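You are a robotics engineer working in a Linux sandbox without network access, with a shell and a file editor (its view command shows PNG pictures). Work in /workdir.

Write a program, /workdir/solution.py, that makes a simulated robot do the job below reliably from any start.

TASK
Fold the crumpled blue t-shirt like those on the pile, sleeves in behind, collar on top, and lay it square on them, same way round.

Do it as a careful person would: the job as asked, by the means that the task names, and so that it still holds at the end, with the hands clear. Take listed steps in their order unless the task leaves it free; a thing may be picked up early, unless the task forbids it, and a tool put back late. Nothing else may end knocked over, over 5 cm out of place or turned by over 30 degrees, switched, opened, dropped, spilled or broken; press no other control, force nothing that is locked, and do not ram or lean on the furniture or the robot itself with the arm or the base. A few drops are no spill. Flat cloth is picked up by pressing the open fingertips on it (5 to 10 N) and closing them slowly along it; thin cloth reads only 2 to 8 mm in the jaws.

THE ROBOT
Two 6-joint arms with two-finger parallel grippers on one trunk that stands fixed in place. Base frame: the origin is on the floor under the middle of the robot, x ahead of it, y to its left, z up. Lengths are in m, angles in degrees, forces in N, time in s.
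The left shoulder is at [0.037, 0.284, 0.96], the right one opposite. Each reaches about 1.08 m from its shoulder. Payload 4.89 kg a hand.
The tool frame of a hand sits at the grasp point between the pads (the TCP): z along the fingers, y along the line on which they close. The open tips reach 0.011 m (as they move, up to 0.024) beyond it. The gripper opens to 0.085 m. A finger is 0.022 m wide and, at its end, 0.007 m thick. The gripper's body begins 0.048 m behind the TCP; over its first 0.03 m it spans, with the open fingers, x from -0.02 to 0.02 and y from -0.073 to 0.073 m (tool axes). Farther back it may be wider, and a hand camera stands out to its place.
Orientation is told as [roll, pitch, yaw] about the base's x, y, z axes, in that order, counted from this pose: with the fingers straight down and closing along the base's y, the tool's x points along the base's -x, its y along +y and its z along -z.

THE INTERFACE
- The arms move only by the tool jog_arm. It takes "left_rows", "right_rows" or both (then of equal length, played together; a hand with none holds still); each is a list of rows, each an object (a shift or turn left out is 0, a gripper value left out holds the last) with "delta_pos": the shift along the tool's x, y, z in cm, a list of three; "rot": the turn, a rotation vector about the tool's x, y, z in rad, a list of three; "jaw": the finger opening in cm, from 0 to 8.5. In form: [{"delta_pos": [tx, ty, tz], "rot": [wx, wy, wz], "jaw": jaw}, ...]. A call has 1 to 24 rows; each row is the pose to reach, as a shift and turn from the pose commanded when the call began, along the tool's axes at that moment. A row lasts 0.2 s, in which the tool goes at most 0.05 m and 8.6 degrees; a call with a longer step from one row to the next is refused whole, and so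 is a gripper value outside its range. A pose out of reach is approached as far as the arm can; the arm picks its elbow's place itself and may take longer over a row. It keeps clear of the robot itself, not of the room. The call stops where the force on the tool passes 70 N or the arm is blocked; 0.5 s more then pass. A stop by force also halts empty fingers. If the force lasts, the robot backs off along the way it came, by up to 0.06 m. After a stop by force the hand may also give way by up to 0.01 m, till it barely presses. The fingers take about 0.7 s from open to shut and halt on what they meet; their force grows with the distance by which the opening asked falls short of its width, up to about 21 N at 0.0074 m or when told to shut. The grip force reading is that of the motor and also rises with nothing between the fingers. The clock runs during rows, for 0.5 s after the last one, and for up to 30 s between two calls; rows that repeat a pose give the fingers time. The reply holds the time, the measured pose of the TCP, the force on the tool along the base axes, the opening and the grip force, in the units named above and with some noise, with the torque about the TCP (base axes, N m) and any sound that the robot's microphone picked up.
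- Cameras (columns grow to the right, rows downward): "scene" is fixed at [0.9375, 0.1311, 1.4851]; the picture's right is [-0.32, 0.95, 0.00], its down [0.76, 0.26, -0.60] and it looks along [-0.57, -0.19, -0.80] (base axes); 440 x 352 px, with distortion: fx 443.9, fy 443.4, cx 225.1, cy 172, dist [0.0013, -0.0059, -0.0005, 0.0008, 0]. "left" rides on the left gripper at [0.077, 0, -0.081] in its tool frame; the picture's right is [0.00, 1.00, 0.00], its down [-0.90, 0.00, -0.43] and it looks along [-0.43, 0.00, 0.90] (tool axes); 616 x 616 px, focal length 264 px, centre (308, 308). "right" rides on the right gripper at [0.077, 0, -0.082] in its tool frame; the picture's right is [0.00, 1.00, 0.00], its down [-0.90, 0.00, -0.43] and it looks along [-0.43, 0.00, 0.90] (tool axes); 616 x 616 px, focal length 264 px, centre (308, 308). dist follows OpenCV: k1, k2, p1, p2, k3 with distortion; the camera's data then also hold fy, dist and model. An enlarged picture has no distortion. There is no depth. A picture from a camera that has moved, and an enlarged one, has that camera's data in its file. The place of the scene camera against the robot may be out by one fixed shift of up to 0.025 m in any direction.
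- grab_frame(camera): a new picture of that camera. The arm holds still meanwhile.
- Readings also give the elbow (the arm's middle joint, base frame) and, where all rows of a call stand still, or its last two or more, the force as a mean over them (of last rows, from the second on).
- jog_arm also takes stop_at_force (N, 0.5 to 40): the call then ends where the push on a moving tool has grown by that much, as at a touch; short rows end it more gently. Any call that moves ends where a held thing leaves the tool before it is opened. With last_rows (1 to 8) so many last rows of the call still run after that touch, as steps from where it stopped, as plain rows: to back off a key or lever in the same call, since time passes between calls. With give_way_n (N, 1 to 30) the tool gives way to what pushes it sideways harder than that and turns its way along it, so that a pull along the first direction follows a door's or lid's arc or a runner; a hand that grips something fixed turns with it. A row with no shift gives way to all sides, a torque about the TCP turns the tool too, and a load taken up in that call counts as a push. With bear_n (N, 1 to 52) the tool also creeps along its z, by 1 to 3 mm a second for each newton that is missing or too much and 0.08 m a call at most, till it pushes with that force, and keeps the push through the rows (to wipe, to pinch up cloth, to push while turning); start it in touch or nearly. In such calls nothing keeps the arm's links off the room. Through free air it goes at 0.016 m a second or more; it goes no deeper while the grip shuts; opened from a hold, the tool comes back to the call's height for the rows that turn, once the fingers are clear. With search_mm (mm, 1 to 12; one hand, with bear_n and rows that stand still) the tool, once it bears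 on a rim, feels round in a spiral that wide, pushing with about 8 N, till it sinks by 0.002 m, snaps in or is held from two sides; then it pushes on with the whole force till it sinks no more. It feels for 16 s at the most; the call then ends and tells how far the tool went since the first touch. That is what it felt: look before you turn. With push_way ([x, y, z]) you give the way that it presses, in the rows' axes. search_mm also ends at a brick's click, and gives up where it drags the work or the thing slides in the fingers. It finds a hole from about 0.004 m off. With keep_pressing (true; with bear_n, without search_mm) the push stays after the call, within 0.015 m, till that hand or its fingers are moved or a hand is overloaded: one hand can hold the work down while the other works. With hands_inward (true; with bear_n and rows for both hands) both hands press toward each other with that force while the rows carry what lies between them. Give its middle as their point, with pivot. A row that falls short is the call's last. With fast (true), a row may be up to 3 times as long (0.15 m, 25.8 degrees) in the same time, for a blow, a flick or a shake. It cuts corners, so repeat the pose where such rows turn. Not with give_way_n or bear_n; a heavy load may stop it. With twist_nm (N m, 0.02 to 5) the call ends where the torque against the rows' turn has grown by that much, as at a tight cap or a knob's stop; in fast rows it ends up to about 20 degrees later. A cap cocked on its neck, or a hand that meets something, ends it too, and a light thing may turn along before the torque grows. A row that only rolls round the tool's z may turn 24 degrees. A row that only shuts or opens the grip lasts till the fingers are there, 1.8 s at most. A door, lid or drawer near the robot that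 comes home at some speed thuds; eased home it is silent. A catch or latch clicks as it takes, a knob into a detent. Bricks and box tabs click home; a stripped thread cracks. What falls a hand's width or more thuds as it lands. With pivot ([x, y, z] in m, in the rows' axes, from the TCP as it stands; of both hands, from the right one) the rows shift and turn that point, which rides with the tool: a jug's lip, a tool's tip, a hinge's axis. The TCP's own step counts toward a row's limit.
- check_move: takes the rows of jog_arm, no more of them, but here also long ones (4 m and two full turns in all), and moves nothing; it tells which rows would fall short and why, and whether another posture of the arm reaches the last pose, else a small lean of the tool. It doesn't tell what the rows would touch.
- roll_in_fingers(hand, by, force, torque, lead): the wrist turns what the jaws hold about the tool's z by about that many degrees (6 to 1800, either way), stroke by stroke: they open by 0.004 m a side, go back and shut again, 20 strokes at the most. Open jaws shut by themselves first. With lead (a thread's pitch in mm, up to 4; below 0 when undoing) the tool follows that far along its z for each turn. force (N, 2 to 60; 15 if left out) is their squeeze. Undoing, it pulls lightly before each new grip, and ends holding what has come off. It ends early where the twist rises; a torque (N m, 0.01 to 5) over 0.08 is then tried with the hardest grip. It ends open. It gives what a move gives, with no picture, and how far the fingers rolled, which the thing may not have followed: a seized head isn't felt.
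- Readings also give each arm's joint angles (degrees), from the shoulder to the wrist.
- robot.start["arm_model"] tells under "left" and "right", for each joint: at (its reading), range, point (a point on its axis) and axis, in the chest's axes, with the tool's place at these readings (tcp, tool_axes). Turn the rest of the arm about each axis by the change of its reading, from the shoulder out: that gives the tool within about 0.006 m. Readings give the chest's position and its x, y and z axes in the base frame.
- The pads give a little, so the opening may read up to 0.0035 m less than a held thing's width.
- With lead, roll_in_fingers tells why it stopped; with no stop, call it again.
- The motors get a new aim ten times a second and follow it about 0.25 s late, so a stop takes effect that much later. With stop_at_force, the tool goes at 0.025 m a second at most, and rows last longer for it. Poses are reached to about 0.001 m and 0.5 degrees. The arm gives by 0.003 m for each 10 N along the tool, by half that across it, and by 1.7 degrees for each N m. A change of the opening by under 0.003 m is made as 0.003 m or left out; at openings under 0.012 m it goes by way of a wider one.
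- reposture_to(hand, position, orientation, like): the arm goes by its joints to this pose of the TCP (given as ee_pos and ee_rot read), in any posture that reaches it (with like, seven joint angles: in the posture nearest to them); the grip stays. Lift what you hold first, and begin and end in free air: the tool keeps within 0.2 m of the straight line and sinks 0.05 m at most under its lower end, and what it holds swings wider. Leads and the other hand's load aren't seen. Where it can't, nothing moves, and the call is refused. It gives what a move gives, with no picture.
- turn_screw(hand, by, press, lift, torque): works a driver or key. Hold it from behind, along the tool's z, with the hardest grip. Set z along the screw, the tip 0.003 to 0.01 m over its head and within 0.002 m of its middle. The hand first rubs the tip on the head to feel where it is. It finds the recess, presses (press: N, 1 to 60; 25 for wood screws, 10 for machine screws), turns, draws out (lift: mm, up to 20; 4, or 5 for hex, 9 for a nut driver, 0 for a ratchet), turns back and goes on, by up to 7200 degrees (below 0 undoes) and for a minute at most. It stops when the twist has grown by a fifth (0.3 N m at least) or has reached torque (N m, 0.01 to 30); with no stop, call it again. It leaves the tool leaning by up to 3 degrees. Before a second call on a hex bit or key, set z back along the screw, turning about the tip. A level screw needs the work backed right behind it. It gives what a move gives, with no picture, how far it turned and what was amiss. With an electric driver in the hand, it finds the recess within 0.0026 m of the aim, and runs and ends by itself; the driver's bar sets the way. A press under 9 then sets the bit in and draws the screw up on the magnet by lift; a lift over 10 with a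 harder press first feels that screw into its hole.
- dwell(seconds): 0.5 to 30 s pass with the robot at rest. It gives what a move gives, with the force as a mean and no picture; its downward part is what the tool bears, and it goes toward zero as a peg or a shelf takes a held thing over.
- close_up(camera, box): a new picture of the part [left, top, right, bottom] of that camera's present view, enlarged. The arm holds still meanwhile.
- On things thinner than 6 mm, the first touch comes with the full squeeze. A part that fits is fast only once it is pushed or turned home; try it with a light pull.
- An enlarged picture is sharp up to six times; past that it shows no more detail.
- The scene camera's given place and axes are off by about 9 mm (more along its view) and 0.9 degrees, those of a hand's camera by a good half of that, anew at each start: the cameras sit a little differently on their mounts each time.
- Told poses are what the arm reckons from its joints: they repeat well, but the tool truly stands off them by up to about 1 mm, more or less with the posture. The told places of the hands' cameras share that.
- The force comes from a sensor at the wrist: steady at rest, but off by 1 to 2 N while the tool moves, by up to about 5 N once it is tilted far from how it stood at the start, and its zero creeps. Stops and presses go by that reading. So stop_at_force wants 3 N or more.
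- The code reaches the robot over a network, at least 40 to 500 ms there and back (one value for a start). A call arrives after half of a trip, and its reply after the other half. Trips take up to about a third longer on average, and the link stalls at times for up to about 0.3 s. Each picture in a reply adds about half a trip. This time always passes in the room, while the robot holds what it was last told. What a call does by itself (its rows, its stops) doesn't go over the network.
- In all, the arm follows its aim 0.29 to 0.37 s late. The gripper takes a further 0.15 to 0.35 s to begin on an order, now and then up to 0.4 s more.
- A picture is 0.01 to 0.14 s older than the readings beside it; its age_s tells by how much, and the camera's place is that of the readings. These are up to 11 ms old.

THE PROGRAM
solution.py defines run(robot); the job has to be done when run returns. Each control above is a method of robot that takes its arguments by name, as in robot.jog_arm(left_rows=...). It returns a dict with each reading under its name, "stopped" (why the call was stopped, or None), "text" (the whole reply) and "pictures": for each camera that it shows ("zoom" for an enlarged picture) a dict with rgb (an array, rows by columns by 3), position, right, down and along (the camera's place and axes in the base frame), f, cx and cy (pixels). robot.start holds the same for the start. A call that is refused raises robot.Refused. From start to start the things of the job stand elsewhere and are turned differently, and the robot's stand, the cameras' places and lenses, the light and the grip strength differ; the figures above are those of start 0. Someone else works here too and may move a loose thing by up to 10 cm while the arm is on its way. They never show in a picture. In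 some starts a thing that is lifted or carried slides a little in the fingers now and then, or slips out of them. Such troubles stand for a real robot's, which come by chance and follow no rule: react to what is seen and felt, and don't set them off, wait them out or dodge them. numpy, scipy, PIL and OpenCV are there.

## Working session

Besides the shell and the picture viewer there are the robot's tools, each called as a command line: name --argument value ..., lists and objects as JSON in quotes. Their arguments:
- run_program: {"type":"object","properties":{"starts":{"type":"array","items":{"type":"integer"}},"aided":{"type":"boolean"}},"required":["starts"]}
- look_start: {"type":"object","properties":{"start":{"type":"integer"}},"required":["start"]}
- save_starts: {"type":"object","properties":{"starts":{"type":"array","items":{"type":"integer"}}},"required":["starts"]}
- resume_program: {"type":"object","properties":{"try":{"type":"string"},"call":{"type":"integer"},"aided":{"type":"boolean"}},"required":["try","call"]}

Start 0 reads:
time_s: 0.0
left_ee_pos: [0.5912, 0.1929, 1.034]
left_ee_rot: [0.0, -0.1, 0.0]
left_force: [0.0, 0.0, 0.0]
left_torque: [0.0, 0.0, 0.0]
left_gripper_width: 0.0851
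left_gripper_force: 0.1
left_joint angles: [9.8, 11.2, 0.0, 93.7, 105.0, 90.0, 9.7]
left_elbow: [0.1399, 0.3991, 1.377]
right_ee_pos: [0.4132, -0.2331, 1.0573]
right_ee_rot: [0.1, 0.0, 0.0]
right_force: [0.0, 0.0, 0.0]
right_torque: [0.0, 0.0, 0.0]
right_gripper_width: 0.0851
right_gripper_force: 0.1
right_joint angles: [8.2, -14.9, 0.0, 115.4, 100.5, 89.9, 8.2]
right_elbow: [-0.0491, -0.429, 1.371]
chest position: [0.0, 0.0, 0.9601]
chest axes: [[1.0, 0.0002, 0.0], [-0.0002, 1.0, 0.0], [0.0, 0.0, 1.0]]
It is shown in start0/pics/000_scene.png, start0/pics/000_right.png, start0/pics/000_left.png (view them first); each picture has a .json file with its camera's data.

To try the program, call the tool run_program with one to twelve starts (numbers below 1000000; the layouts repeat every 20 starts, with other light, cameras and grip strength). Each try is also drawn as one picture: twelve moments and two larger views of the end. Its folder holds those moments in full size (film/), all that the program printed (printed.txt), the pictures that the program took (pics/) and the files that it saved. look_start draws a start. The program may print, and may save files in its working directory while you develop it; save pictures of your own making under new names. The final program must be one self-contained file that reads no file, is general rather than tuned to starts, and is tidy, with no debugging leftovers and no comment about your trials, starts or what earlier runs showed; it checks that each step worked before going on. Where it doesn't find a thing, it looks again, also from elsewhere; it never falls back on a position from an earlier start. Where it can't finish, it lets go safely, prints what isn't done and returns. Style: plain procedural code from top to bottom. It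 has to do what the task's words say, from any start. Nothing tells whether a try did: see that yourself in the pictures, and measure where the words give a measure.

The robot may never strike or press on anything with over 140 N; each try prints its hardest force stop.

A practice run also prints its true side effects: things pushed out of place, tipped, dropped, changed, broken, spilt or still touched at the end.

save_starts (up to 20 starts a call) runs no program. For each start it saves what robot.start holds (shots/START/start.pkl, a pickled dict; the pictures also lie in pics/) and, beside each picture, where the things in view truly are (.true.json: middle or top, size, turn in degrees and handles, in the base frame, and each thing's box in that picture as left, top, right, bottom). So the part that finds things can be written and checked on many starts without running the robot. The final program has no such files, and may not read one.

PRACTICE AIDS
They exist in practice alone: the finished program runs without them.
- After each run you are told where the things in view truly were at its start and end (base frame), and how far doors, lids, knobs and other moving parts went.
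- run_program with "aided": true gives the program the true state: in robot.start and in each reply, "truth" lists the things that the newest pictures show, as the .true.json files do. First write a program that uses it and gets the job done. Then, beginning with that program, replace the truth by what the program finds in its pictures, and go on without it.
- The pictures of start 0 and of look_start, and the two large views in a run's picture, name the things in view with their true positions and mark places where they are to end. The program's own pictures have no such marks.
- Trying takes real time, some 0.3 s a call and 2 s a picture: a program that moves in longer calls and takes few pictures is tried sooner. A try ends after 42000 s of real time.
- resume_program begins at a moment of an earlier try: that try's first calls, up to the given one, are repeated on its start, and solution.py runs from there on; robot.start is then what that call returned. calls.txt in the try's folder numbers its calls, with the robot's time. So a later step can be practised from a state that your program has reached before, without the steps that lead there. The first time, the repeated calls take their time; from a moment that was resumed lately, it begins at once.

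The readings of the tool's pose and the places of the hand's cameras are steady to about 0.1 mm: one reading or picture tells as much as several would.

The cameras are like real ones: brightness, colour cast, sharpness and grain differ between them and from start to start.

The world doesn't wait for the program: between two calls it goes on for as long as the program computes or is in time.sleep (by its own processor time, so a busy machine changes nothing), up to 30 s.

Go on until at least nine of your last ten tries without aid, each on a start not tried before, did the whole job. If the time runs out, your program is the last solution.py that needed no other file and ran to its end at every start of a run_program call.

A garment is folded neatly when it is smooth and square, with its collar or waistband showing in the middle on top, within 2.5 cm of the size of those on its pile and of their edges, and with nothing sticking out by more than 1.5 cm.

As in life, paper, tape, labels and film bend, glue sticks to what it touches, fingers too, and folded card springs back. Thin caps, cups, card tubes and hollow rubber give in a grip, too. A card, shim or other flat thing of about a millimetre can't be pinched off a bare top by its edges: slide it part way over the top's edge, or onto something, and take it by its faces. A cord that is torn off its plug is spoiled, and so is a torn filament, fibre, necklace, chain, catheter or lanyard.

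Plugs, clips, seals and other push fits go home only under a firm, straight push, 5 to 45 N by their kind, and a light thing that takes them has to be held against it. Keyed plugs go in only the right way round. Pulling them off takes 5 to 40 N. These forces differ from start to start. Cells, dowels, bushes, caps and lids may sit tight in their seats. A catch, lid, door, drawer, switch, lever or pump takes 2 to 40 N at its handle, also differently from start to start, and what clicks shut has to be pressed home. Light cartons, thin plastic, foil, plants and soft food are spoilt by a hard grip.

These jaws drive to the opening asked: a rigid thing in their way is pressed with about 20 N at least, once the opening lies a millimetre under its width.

```bash
cd /workdir; ls -laR . | head -50; cat start0/pics/*.json; nproc; free -g; python3 -c "import numpy, scipy, cv2, PIL; print(numpy.__version__, scipy.__version__, cv2.__version__)"; python3 --version
```

```text
.:
total 16
drwxr-xr-x  4 agent agent 4096 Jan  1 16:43 .
drwxr-xr-x 22 root  root  4096 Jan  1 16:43 ..
drwxr-xr-x  2 agent agent 4096 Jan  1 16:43 pics
drwxr-xr-x  3 agent agent 4096 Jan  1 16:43 start0

./pics:
total 8
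drwxr-xr-x 2 agent agent 4096 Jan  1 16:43 .
drwxr-xr-x 4 agent agent 4096 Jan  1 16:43 ..

./start0:
total 12
drwxr-xr-x 3 agent agent 4096 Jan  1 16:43 .
drwxr-xr-x 4 agent agent 4096 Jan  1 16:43 ..
drwxr-xr-x 2 agent agent 4096 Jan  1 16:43 pics

./start0/pics:
total 1124
drwxr-xr-x 2 agent agent   4096 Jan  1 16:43 .
drwxr-xr-x 3 agent agent   4096 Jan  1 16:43 ..
-rw-r--r-- 1 agent agent    195 Jan  1  1970 000_left.json
-rw-r--r-- 1 agent agent 510134 Jan  1  1970 000_left.png
-rw-r--r-- 1 agent agent    196 Jan  1  1970 000_right.json
-rw-r--r-- 1 agent agent 444075 Jan  1  1970 000_right.png
-rw-r--r-- 1 agent agent    277 Jan  1  1970 000_scene.json
-rw-r--r-- 1 agent agent 171083 Jan  1  1970 000_scene.png
{"position": [0.5142, 0.1933, 1.1151], "right": [0.0002, 1.0, 0.0011], "down": [0.9025, -0.0007, 0.4307], "along": [0.4307, 0.0008, -0.9025], "f": 263.7, "cx": 308.0, "cy": 308.0, "age_s": 0.116}{"position": [0.337, -0.2333, 1.1388], "right": [-0.0003, 1.0, 0.0025], "down": [0.9032, -0.0008, 0.4291], "along": [0.4291, 0.0024, -0.9032], "f": 263.7, "cx": 308.0, "cy": 308.0, "age_s": 0.088}{"position": [0.9375, 0.1311, 1.4851], "right": [-0.3202, 0.9474, 0.0], "down": [0.7596, 0.2567, -0.5976], "along": [-0.5661, -0.1913, -0.8018], "f": 443.9, "cx": 225.1, "cy": 172.0, "fy": 443.4, "dist": [0.0013, -0.0059, -0.0005, 0.0008, 0], "model": "radial", "age_s": 0.093}2
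               total        used        free      shared  buff/cache   available
Mem:               3           0           3           0           0           3
Swap:              0           0           0
2.3.5 1.16.1 4.12.0
Python 3.13.15
```

View /workdir/start0/pics/000_scene.png

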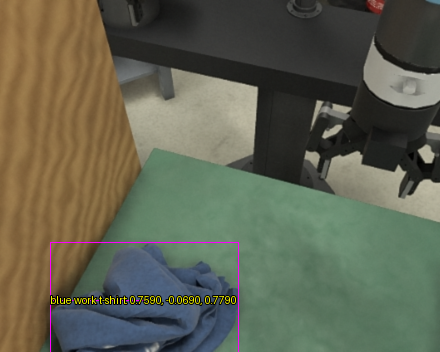

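View /workdir/start0/pics/000_left.png

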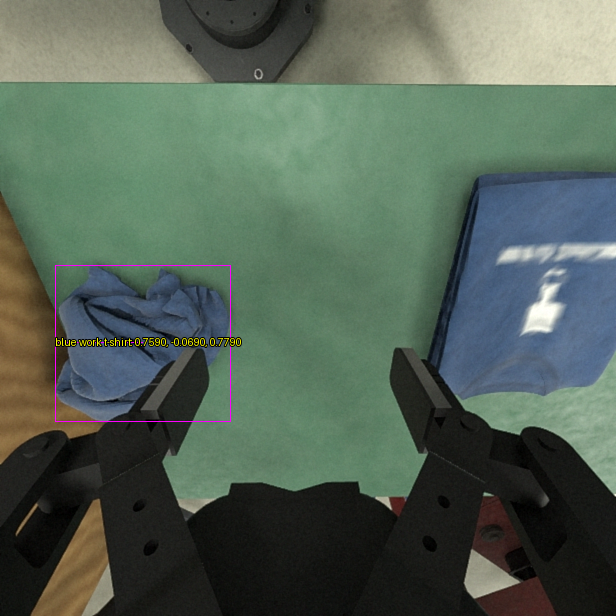

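View /workdir/start0/pics/000_right.png

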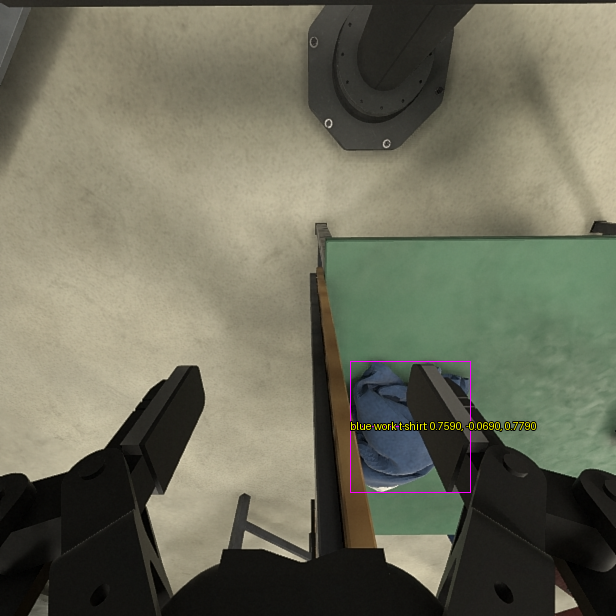

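save_starts --starts '[0,1,2,3,4,5,6,7,8,9,10,11,12,13,14,15,16,17,18,19]'

```text
shots/0: start.pkl, pics/000_scene.true.json, pics/000_right.true.json, pics/000_left.true.json
shots/1: start.pkl, pics/000_scene.true.json, pics/000_right.true.json, pics/000_left.true.json
shots/2: start.pkl, pics/000_scene.true.json, pics/000_right.true.json, pics/000_left.true.json
shots/3: start.pkl, pics/000_scene.true.json, pics/000_right.true.json, pics/000_left.true.json
shots/4: start.pkl, pics/000_scene.true.json, pics/000_right.true.json, pics/000_left.true.json
shots/5: start.pkl, pics/000_scene.true.json, pics/000_right.true.json, pics/000_left.true.json
shots/6: start.pkl, pics/000_scene.true.json, pics/000_right.true.json, pics/000_left.true.json
shots/7: start.pkl, pics/000_scene.true.json, pics/000_right.true.json, pics/000_left.true.json
shots/8: start.pkl, pics/000_scene.true.json, pics/000_right.true.json, pics/000_left.true.json
shots/9: start.pkl, pics/000_scene.true.json, pics/000_right.true.json, pics/000_left.true.json
shots/10: start.pkl, pics/000_scene.true.json, pics/000_right.true.json, pics/000_left.true.json
shots/11: start.pkl, pics/000_scene.true.json, pics/000_right.true.json, pics/000_left.true.json
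shots/12: start.pkl, pics/000_scene.true.json, pics/000_right.true.json, pics/000_left.true.json
shots/13: start.pkl, pics/000_scene.true.json, pics/000_right.true.json, pics/000_left.true.json
shots/14: start.pkl, pics/000_scene.true.json, pics/000_right.true.json, pics/000_left.true.json
shots/15: start.pkl, pics/000_scene.true.json, pics/000_right.true.json, pics/000_left.true.json
shots/16: start.pkl, pics/000_scene.true.json, pics/000_right.true.json, pics/000_left.true.json
shots/17: start.pkl, pics/000_scene.true.json, pics/000_right.true.json, pics/000_left.true.json
shots/18: start.pkl, pics/000_scene.true.json, pics/000_right.true.json, pics/000_left.true.json
shots/19: start.pkl, pics/000_scene.true.json, pics/000_right.true.json, pics/000_left.true.json
```

look_start --start 1

```text
time_s: 0.0
left_ee_pos: [0.5376, 0.1594, 1.033]
left_ee_rot: [0.0, 0.0, 0.0]
left_force: [0.0, 0.0, 0.0]
left_torque: [0.0, 0.0, 0.0]
left_gripper_width: 0.0853
left_gripper_force: 0.1
left_joint angles: [14.4, 6.7, 0.0, 99.1, 105.9, 90.0, 14.4]
left_elbow: [0.107, 0.4011, 1.3819]
right_ee_pos: [0.6964, -0.3328, 1.0585]
right_ee_rot: [0.0, 0.0, 0.0]
right_force: [0.0, 0.0, 0.0]
right_torque: [0.0, 0.0, 0.0]
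right_gripper_width: 0.0853
right_gripper_force: 0.0
right_joint angles: [-4.2, 19.4, 0.0, 79.5, 98.9, 90.0, -4.3]
right_elbow: [0.2009, -0.4232, 1.3609]
chest position: [-0.0, 0.0001, 0.9599]
chest axes: [[1.0, 0.0, 0.0], [0.0, 1.0, 0.0], [0.0, 0.0, 1.0]]
pictures: runs/002_start1/pics/000_scene.png, runs/002_start1/pics/000_right.png, runs/002_start1/pics/000_left.png
```

```bash
cd /workdir; cat shots/0/pics/*.true.json; echo; python3 -c "
import pickle
s=pickle.load(open('shots/0/start.pkl','rb'))
for k,v in s.items():
    if k=='pictures':
        for c,p in v.items(): print(c,{a:(b if a!='rgb' else b.shape) for a,b in p.items()})
    else: print(k,v)
"
for i in $(seq 0 19); do echo $i; cat shots/$i/pics/000_left.true.json | tr -d ' \n'; echo; done
```

```text
{"time_s": 0.0, "things": [{"name": "blue work t-shirt", "centre": [0.759, -0.069, 0.779], "corners": [[0.802, -0.19, 0.786], [0.903, -0.073, 0.743], [0.662, 0.062, 0.752], [0.625, -0.115, 0.746]], "top_z": 0.852, "own_corners": [[0.64, -0.013, 0.742], [0.715, -0.046, 0.742], [0.74, -0.135, 0.741], [0.692, 0.059, 0.741]], "lies_open": 0.14, "neck": [0.879, -0.091, 0.742], "box": [55, 265, 230, 421]}]}{"time_s": 0.0, "things": [{"name": "blue work t-shirt", "centre": [0.759, -0.069, 0.779], "corners": [[0.802, -0.19, 0.786], [0.903, -0.073, 0.743], [0.662, 0.062, 0.752], [0.625, -0.115, 0.746]], "top_z": 0.852, "own_corners": [[0.64, -0.013, 0.742], [0.715, -0.046, 0.742], [0.74, -0.135, 0.741], [0.692, 0.059, 0.741]], "lies_open": 0.14, "neck": [0.879, -0.091, 0.742], "box": [350, 361, 470, 492]}]}{"time_s": 0.0, "things": [{"name": "blue work t-shirt", "centre": [0.759, -0.069, 0.779], "corners": [[0.802, -0.19, 0.786], [0.903, -0.073, 0.743], [0.662, 0.062, 0.752], [0.625, -0.115, 0.746]], "top_z": 0.852,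 "own_corners": [[0.64, -0.013, 0.742], [0.715, -0.046, 0.742], [0.74, -0.135, 0.741], [0.692, 0.059, 0.741]], "lies_open": 0.14, "neck": [0.879, -0.091, 0.742], "box": [50, 242, 238, 354]}]}
stopped None
text time_s: 0.0
left_ee_pos: [0.5912, 0.1929, 1.034]
left_ee_rot: [0.0, -0.1, 0.0]
left_force: [0.0, 0.0, 0.0]
left_torque: [0.0, 0.0, 0.0]
left_gripper_width: 0.0851
left_gripper_force: 0.1
left_joint angles: [9.8, 11.2, 0.0, 93.7, 105.0, 90.0, 9.7]
left_elbow: [0.1399, 0.3991, 1.377]
right_ee_pos: [0.4132, -0.2331, 1.0573]
right_ee_rot: [0.1, 0.0, 0.0]
right_force: [0.0, 0.0, 0.0]
right_torque: [0.0, 0.0, 0.0]
right_gripper_width: 0.0851
right_gripper_force: 0.1
right_joint angles: [8.2, -14.9, 0.0, 115.4, 100.5, 89.9, 8.2]
right_elbow: [-0.0491, -0.429, 1.371]
chest position: [0.0, 0.0, 0.9601]
chest axes: [[1.0, 0.0002, 0.0], [-0.0002, 1.0, 0.0], [0.0, 0.0, 1.0]]
time_s 0.0
left_ee_pos [0.5912, 0.1929, 1.034]
left_ee_rot [0.0, -0.1, 0.0]
left_force [0.0, 0.0, 0.0]
left_torque [0.0, 0.0, 0.0]
left_gripper_width 0.0851
left_gripper_force 0.1
left_joint angles [9.8, 11.2, 0.0, 93.7, 105.0, 90.0, 9.7]
left_elbow [0.1399, 0.3991, 1.377]
right_ee_pos [0.4132, -0.2331, 1.0573]
right_ee_rot [0.1, 0.0, 0.0]
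right_force [0.0, 0.0, 0.0]
right_torque [0.0, 0.0, 0.0]
right_gripper_width 0.0851
right_gripper_force 0.1
right_joint angles [8.2, -14.9, 0.0, 115.4, 100.5, 89.9, 8.2]
right_elbow [-0.0491, -0.429, 1.371]
chest position [0.0, 0.0, 0.9601]
chest axes [[1.0, 0.0002, 0.0], [-0.0002, 1.0, 0.0], [0.0, 0.0, 1.0]]
scene {'position': array([0.9375, 0.1311, 1.4851]), 'right': array([-0.3202,  0.9474,  0.    ]), 'down': array([ 0.7596,  0.2567, -0.5976]), 'along': array([-0.5661, -0.1913, -0.8018]), 'f': 443.9, 'cx': 225.1, 'cy': 172.0, 'fy': 443.4, 'dist': array([ 0.0013, -0.0059, -0.0005,  0.0008,  0.    ]), 'model': 'radial', 'age_s': 0.093, 'rgb': (352, 440, 3)}
right {'position': array([ 0.337 , -0.2333,  1.1388]), 'right': array([-3.0e-04,  1.0e+00,  2.5e-03]), 'down': array([ 9.032e-01, -8.000e-04,  4.291e-01]), 'along': array([ 0.4291,  0.0024, -0.9032]), 'f': 263.7, 'cx': 308.0, 'cy': 308.0, 'age_s': 0.088, 'rgb': (616, 616, 3)}
left {'position': array([0.5142, 0.1933, 1.1151]), 'right': array([2.0e-04, 1.0e+00, 1.1e-03]), 'down': array([ 9.025e-01, -7.000e-04,  4.307e-01]), 'along': array([ 4.307e-01,  8.000e-04, -9.025e-01]), 'f': 263.7, 'cx': 308.0, 'cy': 308.0, 'age_s': 0.116, 'rgb': (616, 616, 3)}
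arm_model {'left': {'at': [9.75, 11.25, 0.0, 93.66, 105.03, 90.01, 9.74], 'range': [[-170.0, 170.0], [-95.0, 112.0], [0.0, 0.0], [2.0, 164.0], [-66.0, 273.0], [-170.0, 170.0], [-175.0, 175.0]], 'point': [[0.06, 0.42, 0.0], [0.0366, 0.284, 0.0], [0.0366, 0.284, 0.0], [0.1405, 0.3991, 0.4168], [0.5139, 0.3349, 0.3159], [0.4923, 0.2097, 0.3159], [0.5911, 0.1928, 0.2161]], 'axis': [[0.0, 0.0, -1.0], [0.1694, 0.9856, 0.0], [0.0, 0.0, 0.0], [0.1694, 0.9856, 0.0], [-0.1694, -0.9856, 0.0], [0.9856, -0.1694, 0.002], [-0.002, 0.0001, 1.0]], 'slides': [False, False, False, False, False, False, False], 'tcp': [0.5914, 0.1928, 0.0741], 'tool_axes': [[-1.0, 0.0001, -0.002], [0.0001, 1.0, -0.0001], [0.002, -0.0001, -1.0]]}, 'right': {'at': [8.23, -14.88, 0.0, 115.36, 100.5, 89.92, 8.19], 'range': [[-170.0, 170.0], [-95.0, 112.0], [0.0, 0.0], [2.0, 164.0], [-66.0, 273.0], [-170.0, 170.0], [-175.0, 175.0]], 'point': [[0.06, -0.42, 0.0], [0.0403, -0.2834, 0.0], [0.0403, -0.2834, 0.0], [-0.049, -0.4287, 0.4107], [0.3325, -0.3735, 0.3394], [0.3143, -0.2479, 0.3394], [0.4133, -0.2334, 0.2395]], 'axis': [[0.0, 0.0, 1.0], [-0.1431, 0.9897, 0.0], [0.0, 0.0, 0.0], [-0.1431, 0.9897, 0.0], [0.1431, -0.9897, 0.0], [-0.9897, -0.1431, -0.0003], [0.0001, 0.0014, -1.0]], 'slides': [False, False, False, False, False, False, False], 'tcp': [0.4133, -0.2332, 0.0974], 'tool_axes': [[-1.0, -0.0006, -0.0001], [-0.0006, 1.0, 0.0014], [0.0001, 0.0014, -1.0]]}}
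0
{"time_s":0.0,"things":[{"name":"blueworkt-shirt","centre":[0.759,-0.069,0.779],"corners":[[0.802,-0.19,0.786],[0.903,-0.073,0.743],[0.662,0.062,0.752],[0.625,-0.115,0.746]],"top_z":0.852,"own_corners":[[0.64,-0.013,0.742],[0.715,-0.046,0.742],[0.74,-0.135,0.741],[0.692,0.059,0.741]],"lies_open":0.14,"neck":[0.879,-0.091,0.742],"box":[55,265,230,421]}]}
1
{"time_s":0.0,"things":[{"name":"blueworkt-shirt","centre":[0.759,-0.07,0.779],"corners":[[0.802,-0.19,0.786],[0.903,-0.073,0.743],[0.662,0.062,0.752],[0.625,-0.115,0.746]],"top_z":0.852,"own_corners":[[0.64,-0.013,0.742],[0.715,-0.046,0.742],[0.74,-0.136,0.741],[0.692,0.059,0.741]],"lies_open":0.14,"neck":[0.879,-0.091,0.742],"box":[97,304,259,443]}]}
2
{"time_s":0.0,"things":[{"name":"blueworkt-shirt","centre":[0.759,-0.069,0.779],"corners":[[0.802,-0.19,0.786],[0.903,-0.073,0.743],[0.662,0.062,0.752],[0.625,-0.115,0.746]],"top_z":0.852,"own_corners":[[0.64,-0.013,0.742],[0.715,-0.046,0.742],[0.74,-0.135,0.741],[0.692,0.059,0.741]],"lies_open":0.14,"neck":[0.879,-0.091,0.742],"box":[56,267,232,433]}]}
3
{"time_s":0.0,"things":[{"name":"blueworkt-shirt","centre":[0.759,-0.07,0.779],"corners":[[0.802,-0.19,0.786],[0.903,-0.073,0.743],[0.662,0.062,0.752],[0.625,-0.115,0.746]],"top_z":0.852,"own_corners":[[0.64,-0.013,0.742],[0.715,-0.046,0.742],[0.74,-0.136,0.741],[0.692,0.059,0.741]],"lies_open":0.14,"neck":[0.879,-0.091,0.742],"box":[67,242,234,404]}]}
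4
{"time_s":0.0,"things":[{"name":"blueworkt-shirt","centre":[0.759,-0.069,0.779],"corners":[[0.802,-0.19,0.786],[0.903,-0.073,0.743],[0.662,0.062,0.752],[0.625,-0.115,0.746]],"top_z":0.852,"own_corners":[[0.64,-0.013,0.742],[0.715,-0.046,0.742],[0.74,-0.135,0.741],[0.692,0.059,0.741]],"lies_open":0.14,"neck":[0.879,-0.091,0.742],"box":[38,281,211,444]},{"name":"foldedworkt-shirt","centre":[0.697,0.54,0.769],"size":[0.286,0.372,0.02],"yaw":-93.0,"tilt":0,"foot_top_z":[0.76,0.779],"box":[412,202,616,419]},{"name":"foldedworkt-shirt","centre":[0.689,0.538,0.749],"size":[0.286,0.372,0.02],"yaw":-95.0,"tilt":0,"foot_top_z":[0.736,0.762],"box":[400,189,616,391]}]}
5
{"time_s":0.0,"things":[{"name":"blueworkt-shirt","centre":[0.759,-0.07,0.779],"corners":[[0.802,-0.19,0.786],[0.903,-0.073,0.743],[0.662,0.062,0.752],[0.625,-0.115,0.746]],"top_z":0.852,"own_corners":[[0.64,-0.013,0.742],[0.715,-0.046,0.742],[0.74,-0.136,0.741],[0.692,0.059,0.741]],"lies_open":0.14,"neck":[0.879,-0.091,0.742],"box":[103,296,251,424]}]}
6
{"time_s":0.0,"things":[{"name":"blueworkt-shirt","centre":[0.759,-0.069,0.779],"corners":[[0.802,-0.19,0.786],[0.903,-0.073,0.743],[0.662,0.062,0.752],[0.625,-0.115,0.746]],"top_z":0.852,"own_corners":[[0.64,-0.013,0.742],[0.715,-0.046,0.742],[0.74,-0.135,0.741],[0.692,0.059,0.741]],"lies_open":0.14,"neck":[0.879,-0.091,0.742],"box":[45,230,229,409]}]}
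7
{"time_s":0.0,"things":[{"name":"blueworkt-shirt","centre":[0.759,-0.069,0.779],"corners":[[0.802,-0.19,0.786],[0.903,-0.073,0.743],[0.662,0.062,0.752],[0.625,-0.115,0.746]],"top_z":0.852,"own_corners":[[0.64,-0.013,0.742],[0.715,-0.046,0.742],[0.74,-0.135,0.741],[0.692,0.059,0.741]],"lies_open":0.14,"neck":[0.879,-0.091,0.742],"box":[77,309,243,453]}]}
8
{"time_s":0.0,"things":[{"name":"blueworkt-shirt","centre":[0.759,-0.07,0.779],"corners":[[0.802,-0.19,0.786],[0.903,-0.073,0.743],[0.662,0.062,0.752],[0.625,-0.115,0.746]],"top_z":0.852,"own_corners":[[0.64,-0.013,0.742],[0.715,-0.046,0.742],[0.74,-0.136,0.741],[0.692,0.059,0.741]],"lies_open":0.14,"neck":[0.879,-0.091,0.742],"box":[121,282,263,409]}]}
9
{"time_s":0.0,"things":[{"name":"blueworkt-shirt","centre":[0.759,-0.07,0.779],"corners":[[0.802,-0.19,0.786],[0.903,-0.073,0.743],[0.662,0.062,0.752],[0.625,-0.115,0.746]],"top_z":0.852,"own_corners":[[0.64,-0.013,0.742],[0.715,-0.046,0.742],[0.74,-0.136,0.741],[0.692,0.059,0.741]],"lies_open":0.14,"neck":[0.879,-0.091,0.742],"box":[96,260,259,408]}]}
10
{"time_s":0.0,"things":[{"name":"blueworkt-shirt","centre":[0.759,-0.069,0.779],"corners":[[0.802,-0.19,0.786],[0.903,-0.073,0.743],[0.662,0.062,0.752],[0.625,-0.115,0.746]],"top_z":0.852,"own_corners":[[0.64,-0.013,0.742],[0.715,-0.046,0.742],[0.74,-0.135,0.741],[0.692,0.059,0.741]],"lies_open":0.14,"neck":[0.879,-0.091,0.742],"box":[104,292,248,420]}]}
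11
{"time_s":0.0,"things":[{"name":"blueworkt-shirt","centre":[0.759,-0.069,0.779],"corners":[[0.802,-0.19,0.786],[0.903,-0.073,0.743],[0.662,0.062,0.752],[0.625,-0.115,0.746]],"top_z":0.852,"own_corners":[[0.64,-0.013,0.742],[0.715,-0.046,0.742],[0.74,-0.135,0.741],[0.692,0.059,0.741]],"lies_open":0.14,"neck":[0.879,-0.091,0.742],"box":[129,284,276,409]}]}
12
{"time_s":0.0,"things":[{"name":"blueworkt-shirt","centre":[0.759,-0.069,0.779],"corners":[[0.802,-0.19,0.786],[0.903,-0.073,0.743],[0.662,0.062,0.752],[0.625,-0.115,0.746]],"top_z":0.852,"own_corners":[[0.64,-0.013,0.742],[0.715,-0.046,0.742],[0.74,-0.135,0.741],[0.692,0.059,0.741]],"lies_open":0.14,"neck":[0.879,-0.091,0.742],"box":[22,253,192,416]},{"name":"foldedworkt-shirt","centre":[0.691,0.515,0.769],"size":[0.286,0.372,0.02],"yaw":-88.0,"tilt":0,"foot_top_z":[0.76,0.779],"box":[374,162,615,386]},{"name":"foldedworkt-shirt","centre":[0.684,0.514,0.749],"size":[0.286,0.372,0.02],"yaw":-91.0,"tilt":0,"foot_top_z":[0.736,0.762],"box":[369,157,596,366]}]}
13
{"time_s":0.0,"things":[{"name":"blueworkt-shirt","centre":[0.759,-0.069,0.779],"corners":[[0.802,-0.19,0.786],[0.903,-0.073,0.743],[0.662,0.062,0.752],[0.625,-0.115,0.746]],"top_z":0.852,"own_corners":[[0.64,-0.013,0.742],[0.715,-0.046,0.742],[0.74,-0.135,0.741],[0.692,0.059,0.741]],"lies_open":0.14,"neck":[0.879,-0.091,0.742],"box":[93,303,261,443]}]}
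14
{"time_s":0.0,"things":[{"name":"blueworkt-shirt","centre":[0.759,-0.069,0.779],"corners":[[0.802,-0.19,0.786],[0.903,-0.073,0.743],[0.662,0.062,0.752],[0.625,-0.115,0.746]],"top_z":0.852,"own_corners":[[0.64,-0.013,0.742],[0.715,-0.046,0.742],[0.74,-0.135,0.741],[0.692,0.059,0.741]],"lies_open":0.14,"neck":[0.879,-0.091,0.742],"box":[0,207,190,396]},{"name":"foldedworkt-shirt","centre":[0.697,0.518,0.769],"size":[0.286,0.372,0.02],"yaw":-87.0,"tilt":0,"foot_top_z":[0.76,0.779],"box":[396,90,616,365]},{"name":"foldedworkt-shirt","centre":[0.689,0.517,0.749],"size":[0.286,0.372,0.02],"yaw":-90.0,"tilt":0,"foot_top_z":[0.736,0.762],"box":[390,88,612,345]}]}
15
{"time_s":0.0,"things":[{"name":"blueworkt-shirt","centre":[0.759,-0.069,0.779],"corners":[[0.802,-0.19,0.786],[0.903,-0.073,0.743],[0.662,0.062,0.752],[0.625,-0.115,0.746]],"top_z":0.852,"own_corners":[[0.64,-0.013,0.742],[0.715,-0.046,0.742],[0.74,-0.135,0.741],[0.692,0.059,0.741]],"lies_open":0.14,"neck":[0.879,-0.091,0.742],"box":[58,264,224,416]}]}
16
{"time_s":0.0,"things":[{"name":"blueworkt-shirt","centre":[0.759,-0.069,0.779],"corners":[[0.802,-0.19,0.786],[0.903,-0.073,0.743],[0.662,0.062,0.752],[0.625,-0.115,0.746]],"top_z":0.852,"own_corners":[[0.64,-0.013,0.742],[0.715,-0.046,0.742],[0.74,-0.135,0.741],[0.692,0.059,0.741]],"lies_open":0.14,"neck":[0.879,-0.091,0.742],"box":[63,305,223,440]}]}
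17
{"time_s":0.0,"things":[{"name":"blueworkt-shirt","centre":[0.759,-0.069,0.779],"corners":[[0.802,-0.19,0.786],[0.903,-0.073,0.743],[0.662,0.062,0.752],[0.625,-0.115,0.746]],"top_z":0.852,"own_corners":[[0.64,-0.013,0.742],[0.715,-0.046,0.742],[0.74,-0.135,0.741],[0.692,0.059,0.741]],"lies_open":0.14,"neck":[0.879,-0.091,0.742],"box":[78,223,238,381]}]}
18
{"time_s":0.0,"things":[{"name":"blueworkt-shirt","centre":[0.759,-0.069,0.779],"corners":[[0.802,-0.19,0.786],[0.903,-0.073,0.743],[0.662,0.062,0.752],[0.625,-0.115,0.746]],"top_z":0.852,"own_corners":[[0.64,-0.013,0.742],[0.715,-0.046,0.742],[0.74,-0.135,0.741],[0.692,0.059,0.741]],"lies_open":0.14,"neck":[0.879,-0.091,0.742],"box":[125,293,280,435]}]}
19
{"time_s":0.0,"things":[{"name":"blueworkt-shirt","centre":[0.759,-0.07,0.779],"corners":[[0.802,-0.19,0.786],[0.903,-0.073,0.743],[0.662,0.062,0.752],[0.625,-0.115,0.746]],"top_z":0.852,"own_corners":[[0.64,-0.013,0.742],[0.715,-0.046,0.742],[0.74,-0.136,0.741],[0.692,0.059,0.741]],"lies_open":0.14,"neck":[0.879,-0.091,0.742],"box":[0,195,179,388]},{"name":"foldedworkt-shirt","centre":[0.692,0.552,0.769],"size":[0.286,0.372,0.02],"yaw":-89.0,"tilt":0,"foot_top_z":[0.76,0.779],"box":[409,74,616,362]},{"name":"foldedworkt-shirt","centre":[0.685,0.55,0.749],"size":[0.286,0.372,0.02],"yaw":-91.0,"tilt":0,"foot_top_z":[0.736,0.762],"box":[402,70,616,337]}]}
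```

```bash
cd /workdir; mkdir -p v; python3 -c "
import cv2, numpy as np
for part in range(4):
  rows=[]
  for i in range(part*5,part*5+5):
    ims=[cv2.imread(f'shots/{i}/pics/000_{c}.png') for c in ('scene','right','left')]
    ims=[cv2.resize(m,(int(m.shape[1]*380/m.shape[0]),380)) for m in ims]
    r=np.hstack(ims); cv2.putText(r,str(i),(5,25),0,1,(0,0,255),2)
    rows.append(cv2.copyMakeBorder(r,0,0,0,max(0,1400-r.shape[1]),0)[:,:1400])
  cv2.imwrite(f'v/starts{part}.jpg',np.vstack(rows))
"
```

```text
(no output)
```

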